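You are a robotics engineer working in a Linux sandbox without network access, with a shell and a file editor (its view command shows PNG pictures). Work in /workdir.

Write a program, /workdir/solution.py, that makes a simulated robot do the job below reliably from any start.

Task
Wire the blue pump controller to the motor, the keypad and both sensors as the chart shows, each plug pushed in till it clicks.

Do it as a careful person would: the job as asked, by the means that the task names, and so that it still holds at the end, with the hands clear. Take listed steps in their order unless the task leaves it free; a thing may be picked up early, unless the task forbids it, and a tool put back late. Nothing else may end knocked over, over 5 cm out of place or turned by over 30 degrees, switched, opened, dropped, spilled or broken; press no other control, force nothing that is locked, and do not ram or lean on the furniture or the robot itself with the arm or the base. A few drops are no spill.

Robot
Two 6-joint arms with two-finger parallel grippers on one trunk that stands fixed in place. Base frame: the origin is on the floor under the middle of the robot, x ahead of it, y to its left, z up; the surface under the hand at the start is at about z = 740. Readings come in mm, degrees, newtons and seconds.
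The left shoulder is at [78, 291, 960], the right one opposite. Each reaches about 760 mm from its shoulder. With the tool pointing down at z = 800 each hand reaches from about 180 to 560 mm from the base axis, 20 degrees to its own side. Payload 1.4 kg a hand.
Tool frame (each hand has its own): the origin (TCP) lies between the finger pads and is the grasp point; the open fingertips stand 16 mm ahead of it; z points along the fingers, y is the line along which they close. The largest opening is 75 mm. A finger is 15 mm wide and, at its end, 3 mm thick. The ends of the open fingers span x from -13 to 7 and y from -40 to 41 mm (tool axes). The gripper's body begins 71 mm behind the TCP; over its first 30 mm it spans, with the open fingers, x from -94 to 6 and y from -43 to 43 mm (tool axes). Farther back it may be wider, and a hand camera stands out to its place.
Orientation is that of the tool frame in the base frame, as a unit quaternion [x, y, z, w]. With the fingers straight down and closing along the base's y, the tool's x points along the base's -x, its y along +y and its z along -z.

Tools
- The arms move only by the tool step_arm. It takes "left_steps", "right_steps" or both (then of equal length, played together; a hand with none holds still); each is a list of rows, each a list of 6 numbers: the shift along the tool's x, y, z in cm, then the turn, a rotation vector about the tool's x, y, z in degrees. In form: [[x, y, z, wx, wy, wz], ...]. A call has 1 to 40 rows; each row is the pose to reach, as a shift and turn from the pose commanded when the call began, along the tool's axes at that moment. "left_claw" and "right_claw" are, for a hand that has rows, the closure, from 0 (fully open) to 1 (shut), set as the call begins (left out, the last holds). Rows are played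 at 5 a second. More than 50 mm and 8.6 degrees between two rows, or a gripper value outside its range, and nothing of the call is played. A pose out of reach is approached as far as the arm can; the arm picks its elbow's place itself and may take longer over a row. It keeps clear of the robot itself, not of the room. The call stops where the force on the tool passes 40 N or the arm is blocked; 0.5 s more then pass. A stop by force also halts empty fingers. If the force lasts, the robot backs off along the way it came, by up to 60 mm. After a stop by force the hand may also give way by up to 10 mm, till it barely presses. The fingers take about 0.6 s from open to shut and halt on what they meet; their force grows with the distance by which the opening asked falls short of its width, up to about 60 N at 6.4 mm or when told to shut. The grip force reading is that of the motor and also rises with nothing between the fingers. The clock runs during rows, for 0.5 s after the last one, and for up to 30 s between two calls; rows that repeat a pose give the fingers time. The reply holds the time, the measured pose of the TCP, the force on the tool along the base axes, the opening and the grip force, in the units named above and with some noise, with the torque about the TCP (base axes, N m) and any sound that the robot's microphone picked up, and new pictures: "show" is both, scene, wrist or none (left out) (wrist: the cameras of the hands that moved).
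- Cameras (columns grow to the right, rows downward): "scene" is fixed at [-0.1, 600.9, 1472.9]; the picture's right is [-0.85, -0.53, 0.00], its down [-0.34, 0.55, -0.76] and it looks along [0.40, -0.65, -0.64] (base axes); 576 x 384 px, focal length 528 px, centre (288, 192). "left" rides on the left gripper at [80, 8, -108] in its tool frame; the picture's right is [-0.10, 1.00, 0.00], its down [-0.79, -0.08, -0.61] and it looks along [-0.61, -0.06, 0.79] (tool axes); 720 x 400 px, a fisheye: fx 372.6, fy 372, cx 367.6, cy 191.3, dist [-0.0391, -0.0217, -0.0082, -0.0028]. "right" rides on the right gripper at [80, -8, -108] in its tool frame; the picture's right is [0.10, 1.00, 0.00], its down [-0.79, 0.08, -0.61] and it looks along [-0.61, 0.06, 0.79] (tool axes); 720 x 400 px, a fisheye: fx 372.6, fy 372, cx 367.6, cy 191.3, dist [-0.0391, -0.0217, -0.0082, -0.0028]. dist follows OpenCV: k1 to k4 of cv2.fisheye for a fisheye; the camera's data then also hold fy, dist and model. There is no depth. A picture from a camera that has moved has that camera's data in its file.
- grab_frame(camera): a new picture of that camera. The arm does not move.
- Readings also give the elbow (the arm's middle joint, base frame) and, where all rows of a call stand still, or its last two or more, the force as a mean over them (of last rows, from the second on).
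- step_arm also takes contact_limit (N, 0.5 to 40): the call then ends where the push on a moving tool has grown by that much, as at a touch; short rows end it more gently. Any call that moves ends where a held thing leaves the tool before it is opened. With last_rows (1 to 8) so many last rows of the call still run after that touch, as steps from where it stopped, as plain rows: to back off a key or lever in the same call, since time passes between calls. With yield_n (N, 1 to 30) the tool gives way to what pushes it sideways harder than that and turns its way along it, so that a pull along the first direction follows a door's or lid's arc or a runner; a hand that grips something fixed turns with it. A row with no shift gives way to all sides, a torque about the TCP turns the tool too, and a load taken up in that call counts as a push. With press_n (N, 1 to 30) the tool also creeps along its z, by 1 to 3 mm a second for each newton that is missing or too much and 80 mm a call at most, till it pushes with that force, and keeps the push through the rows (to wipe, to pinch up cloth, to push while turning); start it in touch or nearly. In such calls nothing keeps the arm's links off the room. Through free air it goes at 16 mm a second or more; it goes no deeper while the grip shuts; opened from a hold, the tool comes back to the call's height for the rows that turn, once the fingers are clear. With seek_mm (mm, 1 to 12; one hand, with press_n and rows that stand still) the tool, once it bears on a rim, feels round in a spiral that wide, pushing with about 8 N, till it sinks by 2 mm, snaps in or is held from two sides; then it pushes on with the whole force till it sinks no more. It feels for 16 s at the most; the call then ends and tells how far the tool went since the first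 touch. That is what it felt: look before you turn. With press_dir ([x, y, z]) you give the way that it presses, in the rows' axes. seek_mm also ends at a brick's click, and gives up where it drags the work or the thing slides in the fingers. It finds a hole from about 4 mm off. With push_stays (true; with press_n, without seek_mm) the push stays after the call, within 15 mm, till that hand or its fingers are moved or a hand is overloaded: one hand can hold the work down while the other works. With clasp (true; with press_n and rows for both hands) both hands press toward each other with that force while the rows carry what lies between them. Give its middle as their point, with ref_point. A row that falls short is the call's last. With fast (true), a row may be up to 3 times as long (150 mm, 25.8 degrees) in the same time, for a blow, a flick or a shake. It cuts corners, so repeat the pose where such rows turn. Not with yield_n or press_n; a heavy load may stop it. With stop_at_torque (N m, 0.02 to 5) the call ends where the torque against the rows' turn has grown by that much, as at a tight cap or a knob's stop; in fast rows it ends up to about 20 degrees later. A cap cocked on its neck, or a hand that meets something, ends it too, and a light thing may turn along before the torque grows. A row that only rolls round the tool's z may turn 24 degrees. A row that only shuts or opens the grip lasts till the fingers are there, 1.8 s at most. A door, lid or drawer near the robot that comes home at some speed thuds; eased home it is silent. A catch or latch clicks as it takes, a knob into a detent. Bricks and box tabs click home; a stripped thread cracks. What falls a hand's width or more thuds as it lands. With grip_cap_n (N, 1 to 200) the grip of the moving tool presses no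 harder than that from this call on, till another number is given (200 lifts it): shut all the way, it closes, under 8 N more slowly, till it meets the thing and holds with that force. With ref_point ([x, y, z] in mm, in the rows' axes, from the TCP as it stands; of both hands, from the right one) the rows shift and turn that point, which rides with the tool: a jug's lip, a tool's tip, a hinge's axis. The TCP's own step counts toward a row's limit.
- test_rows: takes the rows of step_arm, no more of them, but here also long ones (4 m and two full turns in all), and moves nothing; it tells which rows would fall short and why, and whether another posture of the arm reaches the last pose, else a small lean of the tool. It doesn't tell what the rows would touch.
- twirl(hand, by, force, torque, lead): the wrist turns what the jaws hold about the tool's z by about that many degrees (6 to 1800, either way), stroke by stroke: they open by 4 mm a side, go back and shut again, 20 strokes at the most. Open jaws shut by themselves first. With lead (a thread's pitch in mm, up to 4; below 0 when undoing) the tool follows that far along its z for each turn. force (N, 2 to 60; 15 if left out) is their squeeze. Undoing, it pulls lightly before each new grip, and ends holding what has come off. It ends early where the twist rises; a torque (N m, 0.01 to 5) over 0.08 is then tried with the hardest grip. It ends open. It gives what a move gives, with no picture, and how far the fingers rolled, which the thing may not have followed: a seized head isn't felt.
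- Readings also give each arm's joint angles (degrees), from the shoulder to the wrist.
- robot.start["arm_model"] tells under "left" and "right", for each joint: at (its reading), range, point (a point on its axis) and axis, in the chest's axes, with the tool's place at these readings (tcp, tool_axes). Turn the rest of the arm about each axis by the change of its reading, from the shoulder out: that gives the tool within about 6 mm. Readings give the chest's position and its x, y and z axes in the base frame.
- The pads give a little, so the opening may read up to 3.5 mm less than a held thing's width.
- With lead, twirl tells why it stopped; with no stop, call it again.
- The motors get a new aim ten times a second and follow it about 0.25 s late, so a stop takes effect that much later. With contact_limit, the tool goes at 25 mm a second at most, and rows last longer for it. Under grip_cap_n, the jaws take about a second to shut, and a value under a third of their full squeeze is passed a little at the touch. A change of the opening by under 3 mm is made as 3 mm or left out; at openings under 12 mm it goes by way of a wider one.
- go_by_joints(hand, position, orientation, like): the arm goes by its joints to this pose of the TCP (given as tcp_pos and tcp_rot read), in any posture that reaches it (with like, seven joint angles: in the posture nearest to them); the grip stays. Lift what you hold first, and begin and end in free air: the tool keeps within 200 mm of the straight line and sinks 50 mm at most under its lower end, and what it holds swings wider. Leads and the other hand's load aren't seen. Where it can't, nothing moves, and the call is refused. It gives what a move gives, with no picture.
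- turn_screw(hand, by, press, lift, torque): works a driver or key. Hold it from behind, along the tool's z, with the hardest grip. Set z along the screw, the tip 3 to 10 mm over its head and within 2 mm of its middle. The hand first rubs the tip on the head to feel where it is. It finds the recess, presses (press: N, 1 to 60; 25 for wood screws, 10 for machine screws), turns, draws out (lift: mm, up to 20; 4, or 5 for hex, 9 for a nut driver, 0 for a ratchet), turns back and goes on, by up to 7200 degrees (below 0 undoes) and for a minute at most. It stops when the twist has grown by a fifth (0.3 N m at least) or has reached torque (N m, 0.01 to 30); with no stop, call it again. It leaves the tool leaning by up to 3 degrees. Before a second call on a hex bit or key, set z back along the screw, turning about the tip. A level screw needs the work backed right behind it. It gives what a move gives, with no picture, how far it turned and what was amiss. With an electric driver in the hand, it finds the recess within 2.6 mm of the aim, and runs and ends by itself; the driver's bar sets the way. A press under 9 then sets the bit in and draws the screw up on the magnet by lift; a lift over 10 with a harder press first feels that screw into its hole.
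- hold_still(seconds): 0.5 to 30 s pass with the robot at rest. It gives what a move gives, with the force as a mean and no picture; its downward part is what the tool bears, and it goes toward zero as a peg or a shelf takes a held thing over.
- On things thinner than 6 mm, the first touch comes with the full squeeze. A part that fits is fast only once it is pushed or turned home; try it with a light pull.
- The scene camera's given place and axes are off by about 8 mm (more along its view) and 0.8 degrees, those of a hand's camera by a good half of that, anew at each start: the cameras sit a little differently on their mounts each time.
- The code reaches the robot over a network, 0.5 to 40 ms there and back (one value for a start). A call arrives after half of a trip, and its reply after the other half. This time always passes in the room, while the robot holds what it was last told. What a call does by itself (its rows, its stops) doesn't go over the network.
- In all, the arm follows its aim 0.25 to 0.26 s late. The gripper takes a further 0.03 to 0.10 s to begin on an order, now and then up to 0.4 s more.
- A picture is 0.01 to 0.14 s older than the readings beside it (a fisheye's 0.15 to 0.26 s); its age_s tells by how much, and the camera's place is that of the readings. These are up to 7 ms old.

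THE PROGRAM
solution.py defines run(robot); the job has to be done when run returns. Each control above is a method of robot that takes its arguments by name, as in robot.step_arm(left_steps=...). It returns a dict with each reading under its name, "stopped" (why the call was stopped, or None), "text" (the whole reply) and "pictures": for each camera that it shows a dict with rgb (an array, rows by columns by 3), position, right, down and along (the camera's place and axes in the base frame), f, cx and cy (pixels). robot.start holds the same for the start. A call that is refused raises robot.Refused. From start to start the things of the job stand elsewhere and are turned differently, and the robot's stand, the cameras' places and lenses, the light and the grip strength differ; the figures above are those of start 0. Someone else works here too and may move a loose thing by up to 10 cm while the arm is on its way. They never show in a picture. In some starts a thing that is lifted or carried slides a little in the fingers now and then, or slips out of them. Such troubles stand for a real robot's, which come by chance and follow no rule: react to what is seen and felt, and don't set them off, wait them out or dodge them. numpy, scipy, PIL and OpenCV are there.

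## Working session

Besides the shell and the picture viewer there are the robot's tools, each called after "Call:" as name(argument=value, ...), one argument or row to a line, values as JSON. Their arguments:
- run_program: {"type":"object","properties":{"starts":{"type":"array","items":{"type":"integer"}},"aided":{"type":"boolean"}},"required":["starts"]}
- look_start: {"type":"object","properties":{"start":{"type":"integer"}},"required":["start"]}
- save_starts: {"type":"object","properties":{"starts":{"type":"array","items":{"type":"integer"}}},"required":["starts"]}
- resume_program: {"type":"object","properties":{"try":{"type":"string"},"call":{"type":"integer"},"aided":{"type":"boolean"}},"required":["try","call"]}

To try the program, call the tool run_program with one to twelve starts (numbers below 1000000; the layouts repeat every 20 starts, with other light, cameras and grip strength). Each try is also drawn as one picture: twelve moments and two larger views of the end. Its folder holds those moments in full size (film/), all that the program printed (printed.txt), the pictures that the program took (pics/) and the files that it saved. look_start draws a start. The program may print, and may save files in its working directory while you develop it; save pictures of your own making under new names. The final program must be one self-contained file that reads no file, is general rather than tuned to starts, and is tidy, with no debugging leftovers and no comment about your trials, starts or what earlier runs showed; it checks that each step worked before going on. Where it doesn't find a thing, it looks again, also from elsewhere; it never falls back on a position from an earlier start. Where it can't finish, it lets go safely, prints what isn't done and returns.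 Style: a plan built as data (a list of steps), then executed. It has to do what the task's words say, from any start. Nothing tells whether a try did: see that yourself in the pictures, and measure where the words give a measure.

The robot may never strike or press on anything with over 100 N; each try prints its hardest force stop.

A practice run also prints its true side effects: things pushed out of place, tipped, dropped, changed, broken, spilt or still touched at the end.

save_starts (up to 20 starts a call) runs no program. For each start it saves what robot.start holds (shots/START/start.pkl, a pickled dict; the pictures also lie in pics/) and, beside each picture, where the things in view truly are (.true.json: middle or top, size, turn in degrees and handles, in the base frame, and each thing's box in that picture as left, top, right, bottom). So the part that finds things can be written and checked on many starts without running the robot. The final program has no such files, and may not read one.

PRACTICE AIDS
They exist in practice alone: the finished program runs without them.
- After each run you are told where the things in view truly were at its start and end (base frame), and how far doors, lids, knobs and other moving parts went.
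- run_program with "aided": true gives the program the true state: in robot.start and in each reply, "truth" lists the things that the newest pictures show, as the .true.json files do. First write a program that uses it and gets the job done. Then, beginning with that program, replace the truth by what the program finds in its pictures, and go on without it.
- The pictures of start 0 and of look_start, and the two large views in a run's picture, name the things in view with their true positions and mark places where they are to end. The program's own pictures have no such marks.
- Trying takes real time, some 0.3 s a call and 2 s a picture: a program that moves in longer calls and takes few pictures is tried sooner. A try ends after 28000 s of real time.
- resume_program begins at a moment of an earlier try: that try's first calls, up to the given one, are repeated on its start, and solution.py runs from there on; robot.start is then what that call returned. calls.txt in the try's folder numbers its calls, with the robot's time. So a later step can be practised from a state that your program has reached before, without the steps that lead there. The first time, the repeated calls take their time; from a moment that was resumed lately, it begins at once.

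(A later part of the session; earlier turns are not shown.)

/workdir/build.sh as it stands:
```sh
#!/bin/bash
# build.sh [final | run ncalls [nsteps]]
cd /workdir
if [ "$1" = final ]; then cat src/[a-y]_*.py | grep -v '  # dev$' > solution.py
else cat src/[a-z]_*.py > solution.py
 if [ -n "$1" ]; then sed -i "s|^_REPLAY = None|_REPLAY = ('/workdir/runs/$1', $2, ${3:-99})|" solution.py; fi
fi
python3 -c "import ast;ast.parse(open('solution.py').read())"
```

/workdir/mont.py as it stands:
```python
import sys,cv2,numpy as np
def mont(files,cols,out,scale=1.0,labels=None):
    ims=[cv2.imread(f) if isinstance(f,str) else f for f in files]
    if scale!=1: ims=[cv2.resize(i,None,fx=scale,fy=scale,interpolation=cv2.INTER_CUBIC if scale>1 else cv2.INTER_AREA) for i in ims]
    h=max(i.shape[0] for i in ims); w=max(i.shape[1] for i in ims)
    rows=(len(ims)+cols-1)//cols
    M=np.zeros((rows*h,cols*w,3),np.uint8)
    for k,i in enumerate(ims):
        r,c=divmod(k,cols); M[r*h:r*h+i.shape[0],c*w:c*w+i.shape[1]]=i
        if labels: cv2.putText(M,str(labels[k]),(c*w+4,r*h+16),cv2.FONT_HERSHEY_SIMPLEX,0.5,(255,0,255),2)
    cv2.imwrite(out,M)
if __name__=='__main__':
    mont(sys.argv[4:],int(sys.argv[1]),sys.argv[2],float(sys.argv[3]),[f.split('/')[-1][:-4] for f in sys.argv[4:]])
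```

```bash
cd /workdir; mkdir -p old/v6; cp src/* old/v6/; ./build.sh final; grep -n "dev\b\|truth\|dump" solution.py; python3 -m pyflakes solution.py 2>&1 | head; wc solution.py; cat src/z_dev.py
```

```text
python3.13: No module named pyflakes
 1646  9942 81276 solution.py


# ---- development only
import pickle as _pickle, os as _os, traceback as _tb, builtins as _bi
np.set_printoptions(precision=2, suppress=True, linewidth=200)
_REPLAY = None


class _Logged:
    def __init__(self, robot, log):
        self._robot, self.Refused, self.log, self.start = robot, robot.Refused, log, log[0][2]

    def __getattr__(self, name):
        def call(**k):
            reply = getattr(self._robot, name)(**k)
            self.log.append((name, k, reply))
            _snap(len(self.log) - 1)
            return reply
        return call


_JOB, _STATES, _STEP = [None], {}, [0]


def _snap(n):
    pass


def _state(job):
    s = job.survey
    return _pickle.loads(_pickle.dumps(dict(
        survey={k: getattr(s, k) for k in ("state", "covariance", "found", "occupied", "last_joints")},
        arms={h: {k: getattr(a, k) for k in ("command", "joints", "play", "error", "mount", "adrift", "opening")} for h, a in job.arms.items()},
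        job={k: getattr(job, k) for k in ("mounted", "home_marks")})))


def _old_state(folder, log):
    class Stop(BaseException):
        pass
    class R:
        Refused = KeyError
        start, n = log[0][2], 0
        def __getattr__(self, name):
            def call(**k):
                if R.n + 1 >= len(log):
                    raise Stop
                R.n += 1
                return log[R.n][2]
            return call
    src = open(folder + "/solution.py").read()
    g = {"__name__": "__main__"}
    exec(src, g)
    g["print"] = lambda *a: None
    g["dump"] = lambda *a: None
    job = g["Job"](R())
    keep = [None]
    send = g["Arm"].send
    def watched(self, *a, **k):
        keep[0] = _state(job)
        return send(self, *a, **k)
    g["Arm"].send = watched
    try:
        for i, step in enumerate(g["make_plan"]()):
            g["carry_out"](job, step)
    except Stop:
        return keep[0], step.goal


def truth(arm, hold):
    c = [t for t in arm.reply.get("truth", []) if t["name"] == hold.colour + " plug"]
    if not c:
        return ""
    t = min(c, key=lambda t: np.linalg.norm(np.array(t["centre"]) - hold.pose[:3, 3]))
    return t["centre"], t["yaw"], t["tilt"]


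_N = [0]


def dump(job, plug):
    m = job.mat
    im = np.dstack([m.cords * 255, m.bare * 120 + m.cords * 255, m.cords * 255]).clip(0, 255).astype(np.uint8)
    for p, col in [(q, (255, 128, 0)) for q in job.loose] + [(plug, (0, 0, 255))]:
        c = apply(inverse(m.frame), plug_hull(p.colour, p.pose, 0))[:, :2] / CELL
        cv2.polylines(im, [cv2.convexHull(c.round().astype(np.int32))], True, col)
    cv2.imwrite(f"map{_N[0]():03d}.png", im.transpose(1, 0, 2)[::-1, ::-1])


_FAULTS = {}
_push, _check, _line, _feed = Job.push_home, Job.check_grip, Job.line_up, Job.feed


def _fault(job, kind, device):
    key = (job.hold.colour, device)
    if _FAULTS.get(key, [])[:1] == [kind]:
        del _FAULTS[key][0]
        print("FAULT", kind, key)
        return True


_stroke = Job.stroke


def _push2(self, offset):
    if _fault(self, "halfway", self.hold.device):
        self.stroke(14, *offset)
        def skip(*a):
            del self.stroke
        self.stroke = skip
        return True
    return self.stroke(14, *offset) if _fault(self, "nopush", self.hold.device) else _push(self, offset)


def _check2(self, device):
    if _fault(self, "slid", device):
        raise Trouble("test slide")
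    if self.distance(self.hold.pose) < 45 and _fault(self, "drop near", device):
        self.hold.arm.hold(4, opening=40)
        self.hold.arm.hold(4, opening=0)
        return
    if _fault(self, "drop far", device):
        self.hold.arm.hold(4, opening=40)
        self.hold.arm.hold(4, opening=0)
        return
    _check(self, device)


def _feed2(self, device, offset):
    if _fault(self, "miss", device):
        self.hold.grip = self.hold.grip @ shift(z=-5)
    _feed(self, device, offset)


Job.push_home, Job.check_grip, Job.feed = _push2, _check2, _feed2
_run = run


def run(robot):
    global print
    log = _pickle.load(open(_REPLAY[0] + "/log.pkl", "rb"))[:_REPLAY[1] + 1] if _REPLAY else [("start", {}, robot.start)]
    logged = _Logged(robot, log)
    _N[0] = lambda: len(log) - 1
    out = open("out.txt", "w")
    def print(*a):
        _bi.print(f"[{len(log) - 1}]", *a, file=out, flush=True)
        if str(a[0]).startswith(("Couldn't", "Not done", "All four", "Letting", "Traceback")):
            _bi.print(f"[{len(log) - 1}]", *a)
    try:
        if _REPLAY:
            state, goal = _old_state(_REPLAY[0], log)
            job = Job(logged)
            vars(job.survey).update(state["survey"])
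            vars(job).update(state["job"], calibrated={"left", "right"})
            for h, a in job.arms.items():
                vars(a).update(state["arms"][h])
            plan = make_plan()
            plan = plan[[s.goal for s in plan].index(goal):][:_REPLAY[2]]
            for step in plan:
                carry_out(job, step)
        else:
            _run(logged)
    except Exception:
        print(_tb.format_exc())
    _pickle.dump(log, open("log.pkl", "wb"))
```

Call:
run_program(
  starts=[1001,1002,1003,1004,1005,1006],
)

```text
start 1001: the program ran to its end; ended at 569 s after 213 calls; force stops 0; side effects: none; picture: runs/038_start1001/film.png
truly, at the start (base frame, mm): red lead middle [257.0, 322.0, 741.0]; red plug middle [309.0, 200.0, 748.0], turned -147.0 degrees; red plug middle [346.0, 224.0, 748.0], turned -147.0 degrees; yellow lead middle [498.0, 180.0, 743.0]; yellow plug middle [436.0, 94.0, 747.0], turned 151.0 degrees; yellow plug middle [474.0, 72.0, 747.0], turned 151.0 degrees; blue lead middle [406.0, -157.0, 743.0]; blue plug middle [398.0, -50.0, 747.0], turned -7.0 degrees; blue plug middle [442.0, -56.0, 747.0], turned -7.0 degrees; white lead middle [320.0, -84.0, 742.0]; white plug middle [293.0, 45.0, 747.0], turned 2.0 degrees; white plug middle [337.0, 47.0, 747.0], turned 2.0 degrees
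truly, at the end (base frame, mm): red lead middle [420.0, 217.0, 762.0]; red plug middle [525.0, 74.0, 785.0], turned -90.0 degrees; red plug middle [525.0, 360.0, 785.0], turned -90.0 degrees; yellow lead middle [424.0, 177.0, 763.0]; yellow plug middle [525.0, 122.0, 785.0], turned -90.0 degrees; yellow plug middle [525.0, 240.0, 785.0], turned -90.0 degrees; blue lead middle [424.0, -81.0, 763.0]; blue plug middle [524.0, -22.0, 785.0], turned -90.0 degrees; blue plug middle [524.0, -140.0, 785.0], turned -90.0 degrees; white lead middle [420.0, -117.0, 763.0]; white plug middle [524.0, 26.0, 785.0], turned -90.0 degrees; white plug middle [524.0, -260.0, 785.0], turned -90.0 degrees
All four leads are plugged in.

start 1002: the program ran to its end; ended at 562 s after 207 calls; force stops 0; side effects: none; picture: runs/038_start1002/film.png
truly, at the start (base frame, mm): red lead middle [392.0, 304.0, 742.0]; red plug middle [333.0, 185.0, 748.0], turned 163.0 degrees; red plug middle [375.0, 172.0, 748.0], turned 163.0 degrees; yellow lead middle [463.0, 238.0, 743.0]; yellow plug middle [428.0, 135.0, 747.0], turned 172.0 degrees; yellow plug middle [471.0, 129.0, 747.0], turned 172.0 degrees; blue lead middle [457.0, -73.0, 743.0]; blue plug middle [439.0, 33.0, 747.0], turned -2.0 degrees; blue plug middle [483.0, 31.0, 747.0], turned -2.0 degrees; white lead middle [360.0, -35.0, 742.0]; white plug middle [311.0, 87.0, 747.0], turned 12.0 degrees; white plug middle [354.0, 97.0, 747.0], turned 12.0 degrees
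truly, at the end (base frame, mm): red lead middle [419.0, 267.0, 762.0]; red plug middle [525.0, 124.0, 785.0], turned -90.0 degrees; red plug middle [525.0, 410.0, 785.0], turned -90.0 degrees; yellow lead middle [424.0, 231.0, 763.0]; yellow plug middle [525.0, 172.0, 785.0], turned -90.0 degrees; yellow plug middle [525.0, 290.0, 785.0], turned -90.0 degrees; blue lead middle [424.0, -31.0, 763.0]; blue plug middle [524.0, 28.0, 785.0], turned -90.0 degrees; blue plug middle [524.0, -90.0, 785.0], turned -90.0 degrees; white lead middle [420.0, -67.0, 763.0]; white plug middle [524.0, 76.0, 785.0], turned -90.0 degrees; white plug middle [524.0, -210.0, 785.0], turned -90.0 degrees
All four leads are plugged in.

start 1003: the program ran to its end; ended at 616 s after 228 calls; force stops 0; side effects: none; picture: runs/038_start1003/film.png
truly, at the start (base frame, mm): red lead middle [222.0, 62.0, 742.0]; red plug middle [240.0, -69.0, 748.0], turned -163.0 degrees; red plug middle [282.0, -56.0, 748.0], turned -163.0 degrees; yellow lead middle [459.0, 254.0, 743.0]; yellow plug middle [406.0, 165.0, 747.0], turned 150.0 degrees; yellow plug middle [445.0, 143.0, 747.0], turned 150.0 degrees; blue lead middle [447.0, -107.0, 743.0]; blue plug middle [417.0, -4.0, 747.0], turned 4.0 degrees; blue plug middle [461.0, 0.0, 747.0], turned 4.0 degrees; white lead middle [219.0, -272.0, 742.0]; white plug middle [252.0, -144.0, 747.0], turned -24.0 degrees; white plug middle [292.0, -162.0, 747.0], turned -24.0 degrees
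truly, at the end (base frame, mm): red lead middle [369.0, 117.0, 762.0]; red plug middle [475.0, -26.0, 785.0], turned -90.0 degrees; red plug middle [475.0, 260.0, 785.0], turned -90.0 degrees; yellow lead middle [375.0, 71.0, 763.0]; yellow plug middle [475.0, 22.0, 785.0], turned -90.0 degrees; yellow plug middle [475.0, 140.0, 785.0], turned -90.0 degrees; blue lead middle [374.0, -182.0, 763.0]; blue plug middle [474.0, -122.0, 785.0], turned -90.0 degrees; blue plug middle [474.0, -240.0, 785.0], turned -90.0 degrees; white lead middle [369.0, -217.0, 763.0]; white plug middle [474.0, -74.0, 785.0], turned -90.0 degrees; white plug middle [474.0, -360.0, 785.0], turned -90.0 degrees
All four leads are plugged in.

start 1004: the program ran to its end; ended at 598 s after 219 calls; force stops 0; side effects: none; picture: runs/038_start1004/film.png
truly, at the start (base frame, mm): red lead middle [329.0, 218.0, 744.0]; red plug middle [257.0, 105.0, 748.0], turned 156.0 degrees; red plug middle [297.0, 89.0, 749.0], turned 159.0 degrees; yellow lead middle [348.0, 112.0, 743.0]; yellow plug middle [338.0, 4.0, 747.0], turned -173.0 degrees; yellow plug middle [381.0, 9.0, 747.0], turned -174.0 degrees; blue lead middle [447.0, -262.0, 743.0]; blue plug middle [388.0, -172.0, 747.0], turned 22.0 degrees; blue plug middle [428.0, -156.0, 747.0], turned 22.0 degrees; white lead middle [342.0, -218.0, 742.0]; white plug middle [276.0, -104.0, 747.0], turned 21.0 degrees; white plug middle [317.0, -89.0, 747.0], turned 21.0 degrees
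truly, at the end (base frame, mm): red lead middle [369.0, 116.0, 763.0]; red plug middle [475.0, -26.0, 784.0], turned -90.0 degrees; red plug middle [475.0, 260.0, 785.0], turned -90.0 degrees; yellow lead middle [374.0, 81.0, 763.0]; yellow plug middle [475.0, 22.0, 785.0], turned -90.0 degrees; yellow plug middle [475.0, 140.0, 785.0], turned -90.0 degrees; blue lead middle [374.0, -181.0, 763.0]; blue plug middle [474.0, -122.0, 785.0], turned -90.0 degrees; blue plug middle [474.0, -240.0, 785.0], turned -90.0 degrees; white lead middle [370.0, -217.0, 763.0]; white plug middle [474.0, -74.0, 785.0], turned -90.0 degrees; white plug middle [474.0, -360.0, 785.0], turned -90.0 degrees
All four leads are plugged in.

start 1005: the program ran to its end; ended at 544 s after 200 calls; force stops 0; side effects: none; picture: runs/038_start1005/film.png
truly, at the start (base frame, mm): red lead middle [331.0, 247.0, 743.0]; red plug middle [310.0, 112.0, 748.0], turned 179.0 degrees; red plug middle [351.0, 119.0, 748.0], turned 179.0 degrees; yellow lead middle [395.0, 198.0, 744.0]; yellow plug middle [423.0, 94.0, 747.0], turned -155.0 degrees; yellow plug middle [463.0, 111.0, 747.0], turned -153.0 degrees; blue lead middle [413.0, -183.0, 743.0]; blue plug middle [409.0, -76.0, 747.0], turned -10.0 degrees; blue plug middle [452.0, -83.0, 747.0], turned -10.0 degrees; white lead middle [309.0, -129.0, 742.0]; white plug middle [311.0, 3.0, 747.0], turned -11.0 degrees; white plug middle [355.0, -6.0, 747.0], turned -11.0 degrees
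truly, at the end (base frame, mm): red lead middle [422.0, 162.0, 762.0]; red plug middle [525.0, 24.0, 785.0], turned -90.0 degrees; red plug middle [525.0, 310.0, 785.0], turned -89.0 degrees; yellow lead middle [431.0, 157.0, 765.0]; yellow plug middle [525.0, 72.0, 785.0], turned -90.0 degrees; yellow plug middle [526.0, 190.0, 785.0], turned -90.0 degrees; blue lead middle [424.0, -131.0, 763.0]; blue plug middle [524.0, -72.0, 785.0], turned -90.0 degrees; blue plug middle [524.0, -190.0, 785.0], turned -90.0 degrees; white lead middle [420.0, -167.0, 763.0]; white plug middle [524.0, -24.0, 785.0], turned -90.0 degrees; white plug middle [524.0, -310.0, 785.0], turned -90.0 degrees
All four leads are plugged in.

start 1006: the program ran to its end; ended at 627 s after 229 calls; force stops 0; side effects: none; picture: runs/038_start1006/film.png
truly, at the start (base frame, mm): red lead middle [354.0, 340.0, 742.0]; red plug middle [278.0, 230.0, 748.0], turned 155.0 degrees; red plug middle [317.0, 212.0, 748.0], turned 155.0 degrees; yellow lead middle [421.0, 139.0, 743.0]; yellow plug middle [356.0, 52.0, 747.0], turned 154.0 degrees; yellow plug middle [395.0, 33.0, 747.0], turned 154.0 degrees; blue lead middle [455.0, -208.0, 743.0]; blue plug middle [399.0, -124.0, 747.0], turned 33.0 degrees; blue plug middle [436.0, -100.0, 747.0], turned 33.0 degrees; white lead middle [275.0, -242.0, 742.0]; white plug middle [259.0, -111.0, 747.0], turned -2.0 degrees; white plug middle [303.0, -113.0, 747.0], turned -3.0 degrees
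truly, at the end (base frame, mm): red lead middle [370.0, 217.0, 762.0]; red plug middle [475.0, 74.0, 785.0], turned -90.0 degrees; red plug middle [475.0, 360.0, 785.0], turned -90.0 degrees; yellow lead middle [374.0, 183.0, 763.0]; yellow plug middle [475.0, 122.0, 784.0], turned -90.0 degrees; yellow plug middle [476.0, 240.0, 785.0], turned -90.0 degrees; blue lead middle [375.0, -71.0, 763.0]; blue plug middle [474.0, -22.0, 785.0], turned -90.0 degrees; blue plug middle [474.0, -140.0, 785.0], turned -90.0 degrees; white lead middle [370.0, -117.0, 763.0]; white plug middle [474.0, 26.0, 784.0], turned -90.0 degrees; white plug middle [474.0, -260.0, 785.0], turned -90.0 degrees
All four leads are plugged in.
```

View /workdir/runs/038_start1006/film.png

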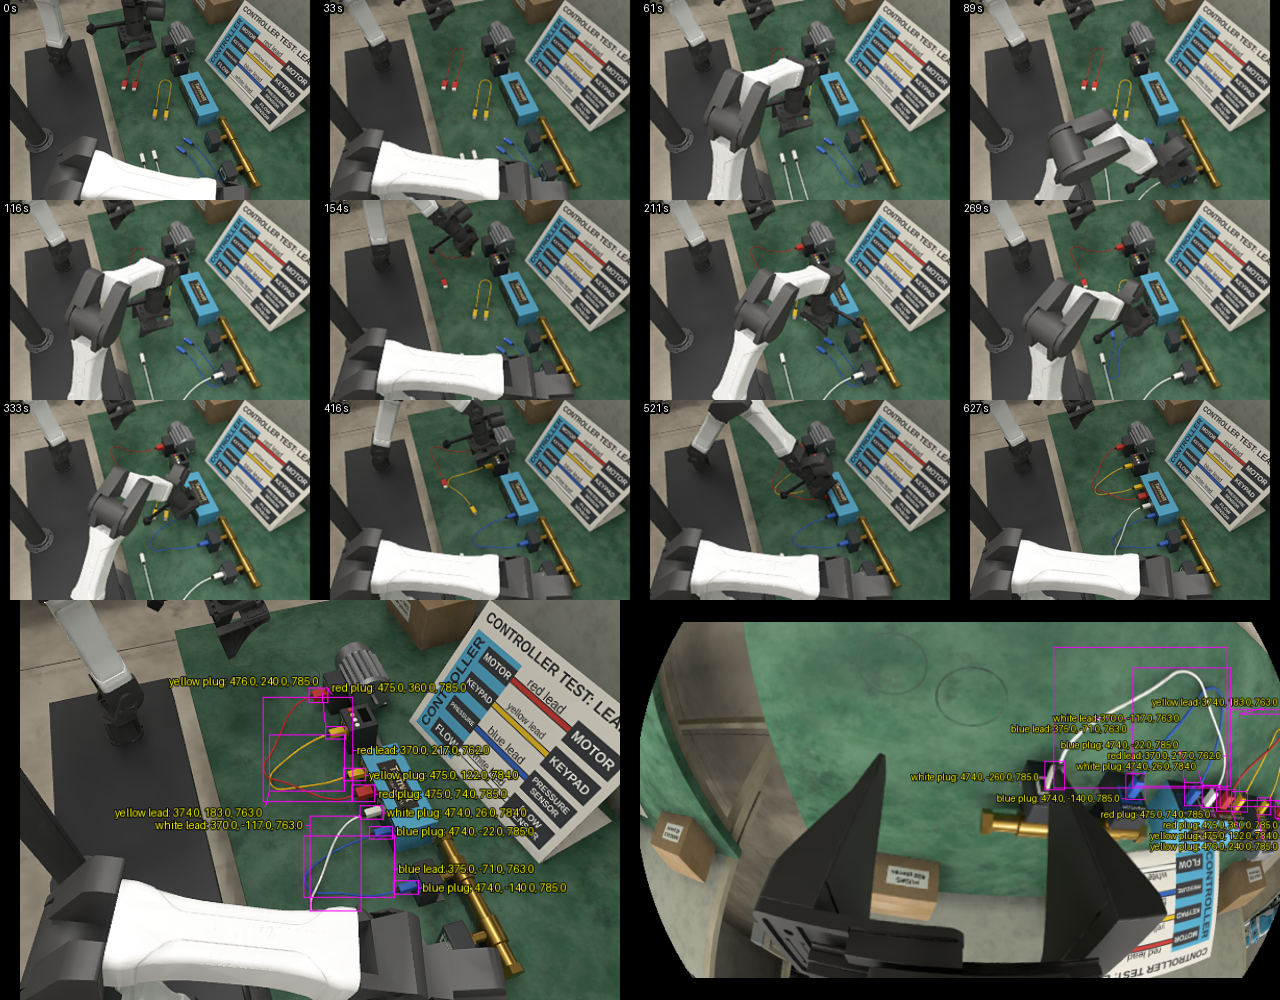

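```bash
cd /workdir; cp solution.py old/v6/solution_final.py; grep -n "Couldn't\|FAULT\|STEP\|Letting\|Not done" runs/037_start67/out.txt | cut -c1-200
```

```text
1:[0] STEP find the devices with the left hand
9:[7] STEP find the devices with the right hand
17:[14] STEP find all five devices
18:[14] STEP plug the white lead into the flow sensor
45:[28] FAULT halfway ('white', 'flow sensor')
53:[34] Couldn't plug the white lead into the flow sensor: the white plug hasn't stayed in the flow sensor
99:[67] STEP put the other white plug aside
114:[80] STEP plug the red lead into the motor
128:[90] FAULT slid ('red', 'motor')
129:[90] Couldn't plug the red lead into the motor: test slide
144:[104] FAULT drop far ('red', 'motor')
148:[107] Couldn't plug the red lead into the motor: the red plug isn't seen between the fingers
206:[162] STEP put the other red plug aside
221:[178] STEP plug the blue lead into the pressure sensor
235:[190] FAULT slid ('blue', 'pressure sensor')
236:[190] Couldn't plug the blue lead into the pressure sensor: test slide
256:[205] Couldn't plug the blue lead into the pressure sensor: the blue plug isn't where it was seen
277:[220] Couldn't plug the blue lead into the pressure sensor: the blue plug isn't seen between the fingers
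300:[243] Couldn't plug the blue lead into the pressure sensor: the right arm stopped short: stopped in row 9 (right hand): the arm was blocked (hand on something outside); the commanded pose is now t
326:[269] FAULT slid ('blue', 'pressure sensor')
327:[269] Couldn't plug the blue lead into the pressure sensor: test slide
328:[269] STEP plug the blue lead into the controller
351:[284] FAULT drop near ('blue', 'controller')
356:[290] Couldn't plug the blue lead into the controller: the blue plug hasn't got to its socket
398:[318] STEP plug the yellow lead into the keypad
420:[329] FAULT drop near ('yellow', 'keypad')
426:[336] Couldn't plug the yellow lead into the keypad: the yellow plug hasn't got to its socket
448:[352] FAULT slid ('yellow', 'keypad')
449:[352] Couldn't plug the yellow lead into the keypad: test slide
496:[394] STEP plug the yellow lead into the controller
524:[410] FAULT halfway ('yellow', 'controller')
532:[422] STEP plug the red lead into the controller
570:[450] FAULT halfway ('red', 'controller')
578:[456] Couldn't plug the red lead into the controller: the red plug hasn't stayed in the controller
601:[481] Couldn't plug the red lead into the controller: the fingers shut to 21.8 mm on the red plug
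607:[486] Couldn't plug the red lead into the controller: no hand has room at the red plug
613:[490] Couldn't plug the red lead into the controller: no hand has room at the red plug
619:[494] Couldn't plug the red lead into the controller: no hand has room at the red plug
620:[494] STEP plug the white lead into the controller
634:[506] FAULT drop far ('white', 'controller')
638:[509] Couldn't plug the white lead into the controller: the white plug isn't seen between the fingers
644:[514] Couldn't plug the white lead into the controller: the white plug isn't where it was seen
650:[518] Couldn't plug the white lead into the controller: the white plug isn't where it was seen
656:[522] Couldn't plug the white lead into the controller: the white plug isn't where it was seen
662:[526] Couldn't plug the white lead into the controller: the white plug isn't where it was seen
663:[526] STEP see that the white plug is home in the flow sensor
666:[528] STEP see that the white plug is home in the controller
672:[531] Couldn't see that the white plug is home in the controller: the white plug isn't where it was seen
678:[535] Couldn't see that the white plug is home in the controller: the white plug isn't where it was seen
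684:[539] Couldn't see that the white plug is home in the controller: the white plug isn't where it was seen
690:[543] Couldn't see that the white plug is home in the controller: the white plug isn't where it was seen
696:[547] Couldn't see that the white plug is home in the controller: the white plug isn't where it was seen
697:[547] STEP see that the blue plug is home in the pressure sensor
743:[587] STEP see that the blue plug is home in the controller
746:[588] STEP see that the yellow plug is home in the keypad
749:[590] STEP see that the yellow plug is home in the controller
752:[591] STEP see that the red plug is home in the motor
755:[592] STEP see that the red plug is home in the controller
761:[595] Couldn't see that the red plug is home in the controller: no hand has room at the red plug
767:[599] Couldn't see that the red plug is home in the controller: no hand has room at the red plug
773:[603] Couldn't see that the red plug is home in the controller: no hand has room at the red plug
779:[607] Couldn't see that the red plug is home in the controller: no hand has room at the red plug
785:[611] Couldn't see that the red plug is home in the controller: no hand has room at the red plug
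786:[611] STEP take the left hand clear
787:[613] STEP take the right hand clear
788:[613] Not done: plug the red lead into the controller; plug the white lead into the controller
```

```bash
cd /workdir; sed -n 634,662p runs/037_start67/out.txt | cut -c1-260; cat pv.py rp.py
```

```text
[506] FAULT drop far ('white', 'controller')
[509] lined [-0.08  0.09 -0.15  0.23 -0.19  0.14] [-0.88 -0.88  0.67]
[509] look {'cont': 0.99, 'flow': 0.71, 'keyp': 1.0, 'pres': 1.0} [ 0.34 -0.99 -1.31]
[509] grip 0.0 [0. 0. 0. 0. 0. 0.] 0.0 [0. 0. 0. 0. 0. 0.] 0.0 [-9.15  0.   10.91]
[509] Couldn't plug the white lead into the controller: the white plug isn't seen between the fingers
[512] look {'cont': 1.0, 'flow': 1.0} [0.84 0.43 0.85]
[513] look {} [-0.31  0.01  0.06]
[513] seen [('blue', array([ 445., -168.]), -51, -1, 2.3), ('white', array([ 415., -120.]), 66, -8, 2.18), ('red', array([431.,  12.]), -71, 2, 1.84)]
[514] look {'cont': 0.98, 'pres': 0.98} [-0.82 -0.84 -0.38]
[514] hover 0.32 0.36 [13.13  4.53  3.9   8.79  4.7  -4.55] [ 415.52 -106.55  748.93] 61 1
[514] Couldn't plug the white lead into the controller: the white plug isn't where it was seen
[516] look {'cont': 1.0, 'flow': 1.0} [0.53 2.06 0.13]
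[517] look {} [-0.02 -0.49  0.01]
[517] seen [('blue', array([ 445., -168.]), -51, -1, 2.3), ('white', array([ 415., -120.]), 66, -8, 2.16), ('red', array([431.,  11.]), -76, 1, 1.92)]
[518] look {'cont': 0.99, 'pres': 0.98} [-0.33 -1.6  -0.1 ]
[518] hover 0.36 0.35 [12.8   6.02  4.54  9.06  4.6  -1.45] [ 414.03 -106.25  749.36] 65 1
[518] Couldn't plug the white lead into the controller: the white plug isn't where it was seen
[520] look {'cont': 1.0, 'flow': 1.0} [0.49 1.98 0.15]
[521] look {} [-0.08 -0.45 -0.09]
[521] seen [('blue', array([ 445., -168.]), -51, -1, 2.31), ('white', array([ 415., -120.]), 66, -9, 2.16), ('red', array([431.,  11.]), -76, 1, 1.88)]
[522] look {'cont': 0.98, 'pres': 1.0} [-0.68 -1.68 -0.42]
[522] hover 0.35 0.33 [12.34  4.28  4.09 10.21  5.06 -6.35] [ 415.72 -107.47  748.93] 60 1
[522] Couldn't plug the white lead into the controller: the white plug isn't where it was seen
[524] look {'cont': 1.0, 'flow': 1.0} [0.74 1.99 0.03]
[525] look {} [-0.1  -0.41 -0.01]
[525] seen [('blue', array([ 445., -168.]), -51, -1, 2.29), ('white', array([ 415., -120.]), 66, -9, 2.16), ('red', array([431.,  11.]), -76, 2, 1.96)]
[526] look {'cont': 0.99, 'pres': 1.0} [-0.64 -1.37 -0.36]
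[526] hover 0.29 0.41 [16.96  6.77  3.69  8.94  3.15  6.8 ] [ 414.99 -102.04  748.62] 73 0
[526] Couldn't plug the white lead into the controller: the white plug isn't where it was seen
import sys,pickle,numpy as np,cv2
from mont import mont
run=sys.argv[1]; L=pickle.load(open(f'/workdir/runs/{run}/log.pkl','rb'))
ids=[]
for a in sys.argv[4:]:
    if '-' in a: x,y=map(int,a.split('-')); ids+=list(range(x,y+1))
    else: ids.append(int(a))
ims=[];lab=[]
for i in ids:
    for h,p in L[i][2].get('pictures',{}).items():
        ims.append(np.ascontiguousarray(np.asarray(p['rgb'])[...,::-1])); lab.append(f'{i} {h}')
mont(ims,int(sys.argv[2]),'/workdir/tmp/pv.png',float(sys.argv[3]),lab)
print(lab)
# replay helper: runs a run's own code on its log, with hooks
import pickle,numpy as np
np.set_printoptions(precision=2,suppress=True,linewidth=200)
def load(run):
    folder='/workdir/runs/'+run
    log=pickle.load(open(folder+'/log.pkl','rb'))
    class R:
        Refused=KeyError
        start,n=log[0][2],0
        def __getattr__(self,name):
            def call(**k):
                R.n+=1
                return log[R.n][2]
            return call
    g={'__name__':'__main__'}
    exec(open(folder+'/solution.py').read(),g)
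    g['print']=lambda *a:None; g['dump']=lambda *a:None
    return g,R,log
```

```bash
cd /workdir; sed -n 236,326p runs/037_start67/out.txt | cut -c1-300
```

```text
[190] Couldn't plug the blue lead into the pressure sensor: test slide
[190] set down [ 404.08 -186.25  748.3 ] 1 0
[196] look {'cont': 1.0, 'flow': 1.0} [ 1.53 -0.05 -0.91]
[197] look {} [-0.44  0.11  0.09]
[197] seen [('yellow', array([393.,  99.]), -71, 0, 2.21), ('yellow', array([351.,  84.]), -72, 0, 2.18), ('white', array([ 257., -173.]), 102, -7, 2.18), ('blue', array([ 423., -181.]), 6, 4, 1.81), ('red', array([276., 202.]), -153, -2, 1.7)]
[198] look {'cont': 1.0} [-0.34  0.   -1.8 ]
[199] look {} [-0.01  0.08  0.84]
[199] seen [('yellow', array([395.,  98.]), -69, -1, 2.49), ('yellow', array([354.,  84.]), -69, -2, 2.43), ('red', array([276., 198.]), -157, 0, 2.2), ('white', array([ 257., -173.]), 102, -7, 2.18), ('blue', array([ 423., -181.]), 6, 4, 1.81)]
[200] look {'flow': 1.0, 'pres': 1.0} [0.83 0.18 0.92]
[201] look {} [-0.4  -0.06 -0.1 ]
[201] seen [('yellow', array([395.,  98.]), -69, -1, 2.49), ('yellow', array([354.,  84.]), -69, -2, 2.43), ('red', array([276., 198.]), -157, 0, 2.2), ('white', array([ 257., -173.]), 102, -7, 2.18), ('blue', array([ 423., -181.]), 6, 4, 1.81)]
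[201] seen [('yellow', array([395.,  98.]), -69, -1, 2.49), ('yellow', array([354.,  84.]), -69, -2, 2.43), ('red', array([276., 198.]), -157, 0, 2.2), ('white', array([ 257., -173.]), 102, -7, 2.18), ('blue', array([ 423., -181.]), 6, 4, 1.81)]
[202] look {'flow': 1.0, 'pres': 1.0} [ 0.04  0.3  -0.05]
[203] look {} [-0.27 -0.1  -0.01]
[203] seen [('yellow', array([395.,  98.]), -69, -1, 2.49), ('yellow', array([354.,  84.]), -69, -2, 2.43), ('red', array([276., 198.]), -157, 0, 2.2), ('white', array([ 257., -173.]), 102, -7, 2.18), ('blue', array([ 423., -181.]), 6, 4, 1.81), ('blue', array([ 425., -164.]), 22, 0, 1.57)]
[204] look {'cont': 1.0, 'flow': 1.0, 'pres': 1.0} [-1.03 -1.17  0.33]
[204] hover 0.55 0.51 [-1.72  1.29 -1.21 -4.17  3.24  1.02] [ 421.21 -179.52  747.51] 7 0
[204] pick blue [ 421.21 -179.52  747.  ] 7 right 42.447393579652555 35 8.0 0.0 22
[205] look {'cont': 0.96, 'pres': 1.0} [-0.15 -0.28 -0.11]
[205] hover 0.54 0.43 [-0.32  0.01  0.55 -0.12  1.09 -0.12] [ 420.9  -179.55  747.55] 7 0
[205] Couldn't plug the blue lead into the pressure sensor: the blue plug isn't where it was seen
[207] look {'cont': 1.0, 'flow': 1.0} [ 1.26  0.72 -0.43]
[208] look {} [-0.35  0.08  0.03]
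[208] seen [('yellow', array([392.,  98.]), -71, 0, 2.2), ('yellow', array([351.,  84.]), -72, 0, 2.16), ('white', array([ 256., -174.]), 102, -7, 2.16), ('blue', array([ 422., -184.]), 28, 2, 1.79), ('red', array([275., 201.]), -154, -3, 1.69)]
[209] look {'cont': 1.0} [-0.5  -0.   -1.88]
[210] look {} [0.13 0.08 0.87]
[210] seen [('yellow', array([395.,  98.]), -69, -1, 2.48), ('yellow', array([353.,  84.]), -70, -2, 2.43), ('red', array([276., 198.]), -157, 0, 2.17), ('white', array([ 256., -174.]), 102, -7, 2.16), ('blue', array([ 422., -184.]), 28, 2, 1.79)]
[211] look {'flow': 1.0, 'pres': 1.0} [0.89 0.25 0.96]
[212] look {} [-0.4  -0.13 -0.12]
[212] seen [('yellow', array([395.,  98.]), -69, -1, 2.48), ('yellow', array([353.,  84.]), -70, -2, 2.43), ('red', array([276., 198.]), -157, 0, 2.17), ('white', array([ 256., -174.]), 102, -7, 2.16), ('blue', array([ 422., -184.]), 28, 2, 1.79)]
[212] seen [('yellow', array([395.,  98.]), -69, -1, 2.48), ('yellow', array([353.,  84.]), -70, -2, 2.43), ('red', array([276., 198.]), -157, 0, 2.17), ('white', array([ 256., -174.]), 102, -7, 2.16), ('blue', array([ 422., -184.]), 28, 2, 1.79)]
[213] look {'flow': 1.0, 'pres': 1.0} [0.14 0.07 0.1 ]
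[214] look {} [-0.31 -0.03 -0.07]
[214] seen [('yellow', array([395.,  98.]), -69, -1, 2.48), ('yellow', array([353.,  84.]), -70, -2, 2.43), ('red', array([276., 198.]), -157, 0, 2.17), ('white', array([ 256., -174.]), 102, -7, 2.16), ('blue', array([ 422., -184.]), 28, 2, 1.79)]
[215] look {'flow': 1.0, 'pres': 1.0} [-0.75  0.05 -1.46]
[215] hover 0.58 0.73 [ 4.2   2.64 -4.38 -0.51  4.73  0.53] [ 425.17 -179.8   746.82] 28 1
[215] pick blue [ 425.17 -179.8   747.  ] 28 right 34.0 35 8.0 0.0 0
[216] look {'cont': 1.0, 'flow': 1.0, 'pres': 1.0} [-0.45 -1.04  1.12]
[216] hover 0.52 0.54 [15.49  4.91  4.14 -0.22 -4.44 -7.88] [ 436.48 -168.15  751.14] 20 0
[218] miss [ 1.12 -0.23 -0.46  0.18  0.59  0.12] [-2.1  0.5  4.7]
[220] grip 0.14 [-0.25  0.34  1.38 -0.03  0.09 -0.05] 0.0 [0. 0. 0. 0. 0. 0.] 13.4 [-7.19 -0.35 10.1 ]
[220] Couldn't plug the blue lead into the pressure sensor: the blue plug isn't seen between the fingers
[220] set down [ 412.52 -132.3   748.3 ] 20 0
[226] look {'cont': 1.0, 'flow': 1.0} [ 1.54  0.44 -0.24]
[227] look {} [-0.34  0.13  0.08]
[227] seen [('white', array([ 256., -174.]), 103, -8, 2.18), ('yellow', array([350.,  83.]), -72, 0, 2.16), ('yellow', array([392.,  97.]), -70, 0, 2.12), ('blue', array([ 399., -141.]), 31, 0, 1.77), ('red', array([275., 201.]), -154, -2, 1.69)]
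[228] look {'cont': 1.0} [-0.36 -0.19 -1.68]
[229] look {} [0.03 0.16 0.83]
[229] seen [('yellow', array([395.,  98.]), -69, -1, 2.48), ('yellow', array([354.,  84.]), -70, -3, 2.45), ('red', array([276., 198.]), -157, -1, 2.19), ('white', array([ 256., -174.]), 103, -8, 2.18), ('blue', array([ 399., -141.]), 31, 0, 1.77)]
[230] look {'flow': 1.0, 'pres': 1.0} [1.05 0.17 1.05]
[231] look {} [-0.46 -0.04 -0.15]
[231] seen [('yellow', array([395.,  98.]), -69, -1, 2.48), ('yellow', array([354.,  84.]), -70, -3, 2.45), ('red', array([276., 198.]), -157, -1, 2.19), ('white', array([ 256., -174.]), 103, -8, 2.18), ('blue', array([ 399., -141.]), 31, 0, 1.77)]
[231] seen [('yellow', array([395.,  98.]), -69, -1, 2.48), ('yellow', array([354.,  84.]), -70, -3, 2.45), ('red', array([276., 198.]), -157, -1, 2.19), ('white', array([ 256., -174.]), 103, -8, 2.18), ('blue', array([ 399., -141.]), 31, 0, 1.77)]
[232] look {'flow': 1.0, 'pres': 1.0} [-0.02  0.33 -0.06]
[233] look {} [-0.25 -0.09 -0.04]
[233] seen [('yellow', array([395.,  98.]), -69, -1, 2.48), ('yellow', array([354.,  84.]), -70, -3, 2.45), ('red', array([276., 198.]), -157, -1, 2.19), ('white', array([ 256., -174.]), 103, -8, 2.18), ('blue', array([ 399., -141.]), 31, 0, 1.77), ('blue', array([ 395., -123.]), 27, 0, 1.44)]
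[234] look {'flow': 0.96, 'pres': 1.0} [-0.86 -0.05 -1.25]
[234] hover 0.64 0.68 [-2.2   2.03  1.73  0.21 -4.92  2.04] [ 396.3  -140.02  747.26] 33 1
[234] pick blue [ 396.3  -140.02  747.  ] 33 right 34 0 0 -12 0
[235] look {'pres': 1.0} [-0.3  -0.16 -0.46]
[235] hover 0.6 0.72 [ 2.48 -0.37 -0.38  0.37  0.55  0.3 ] [ 398.58 -138.97  746.62] 33 0
[239] miss [ 0.17 -0.02  1.63 -0.06 -0.13 -0.18] [0.6 0.4 1.3]
[241] grip 0.35 [ 3.52  0.21 -1.45 -0.05 -2.57  0.06] 0.4 [ 3.69  0.09 -1.39 -0.02 -4.27  0.06] 13.4 [-2.62 16.72  1.59]
[241] set down [ 339.11 -212.68  755.5 ] 31 145
[243] Couldn't plug the blue lead into the pressure sensor: the right arm stopped short: stopped in row 9 (right hand): the arm was blocked (hand on something outside); the commanded pose is now the measured one
[243] set down [ 342.47 -212.9   752.47] 31 35
[251] look {'cont': 1.0, 'flow': 1.0} [ 1.61 -0.05  1.33]
[252] look {} [-0.4  -0.12  0.04]
[252] seen [('blue', array([ 340., -230.]), 23, 2, 2.32), ('white', array([ 256., -174.]), 103, -7, 2.24), ('yellow', array([350.,  83.]), -73, 0, 2.2), ('yellow', array([392.,  98.]), -71, 0, 2.18), ('blue', array([ 324., -210.]), 51, 3, 2.09), ('red', array([275., 200.]), -153, -2, 1.64)]
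[253] look {'flow': 1.0} [-0.27  0.03  0.1 ]
[253] hover 0.9 0.93 [ 0.09  1.14  0.25 -2.8   2.26 -1.28] [ 340.1  -228.97  747.28] 22 -1
[253] pick blue [ 340.1  -228.97  747.  ] 22 right 24 0 -8 0 0
[254] look {} [-0.04 -0.02 -0.02]
[254] hover 0.91 0.9 [ 0.12  0.17  0.51 -0.97  0.06 -0.05] [ 340.15 -228.77  747.51] 22 -1
[255] miss [-0.47  0.21  0.06 -0.06 -0.1  -0.06] [-0.1  0.  -0.7]
[257] grip 0.79 [ 0.57  0.12  0.13 -0.01  0.14  0.11] 0.79 [ 0.49  0.09  0.42 -0.01  1.72  0.09] 13.1 [ 7.68 -0.14 13.11]
[257] set down [ 364.47 -254.05  748.3 ] 23 0
[262] look {'cont': 1.0, 'flow': 1.0} [ 0.38 -0.16 -0.28]
[263] look {} [-0.21  0.02  0.1 ]
[263] seen [('blue', array([ 364., -255.]), 25, 2, 2.48), ('white', array([ 256., -174.]), 103, -8, 2.24), ('yellow', array([351.,  84.]), -72, 0, 2.17), ('yellow', array([393.,  98.]), -70, 0, 2.16), ('blue', array([ 319., -210.]), 63, 37, 2.15), ('red', array([276., 202.]), -153, -3, 1.73)]
[264] look {'cont': 0.73, 'flow': 0.97} [ 0.84 -0.25  1.21]
[264] hover 0.91 0.81 [ 1.82  0.61 -0.06 -1.44  3.45 -1.3 ] [ 365.4  -253.77  746.93] 23 0
[264] pick blue [ 365.4  -253.77  747.  ] 23 right 34.0 35 8.0 0.0 0
[265] look {'cont': 0.97, 'flow': 0.94} [-0.    0.39 -0.06]
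[265] hover 0.9 0.81 [ 0.31 -0.23 -0.12 -0.14  0.58 -0.56] [ 365.78 -253.86  746.88] 23 0
[266] miss [ 1.09 -0.45 -0.02  0.21  0.22  0.07] [-1.5  0.   5.3]
[268] grip 0.79 [ 0.04  0.17  0.56 -0.05 -0.24  0.18] 0.74 [-0.29  0.15  0.73 -0.04 -0.07  0.2 ] 13.1 [-8.39 -0.15  9.96]
[269] lined [ 2.09 -1.95  1.28  0.11  0.43  0.12] [-0.7  -0.69 -0.17]
[269] look {'cont': 1.0, 'flow': 1.0, 'pres': 1.0} [-1.18 -0.36 -0.72]
[269] grip 0.84 [ 0.13  0.12  0.47 -0.02 -0.16  0.13] 0.84 [-0.03  0.11  0.55 -0.02 -0.15  0.13] 13.1 [-8.49 -0.11 10.04]
[269] FAULT slid ('blue', 'pressure sensor')
```

```bash
cd /workdir; python3 pv.py 037_start67 2 1.0 512 514 196 204 234 241 486 481
```

```text
['512 right', '514 right', '196 right', '204 right', '234 right', '241 right', '486 left']
```

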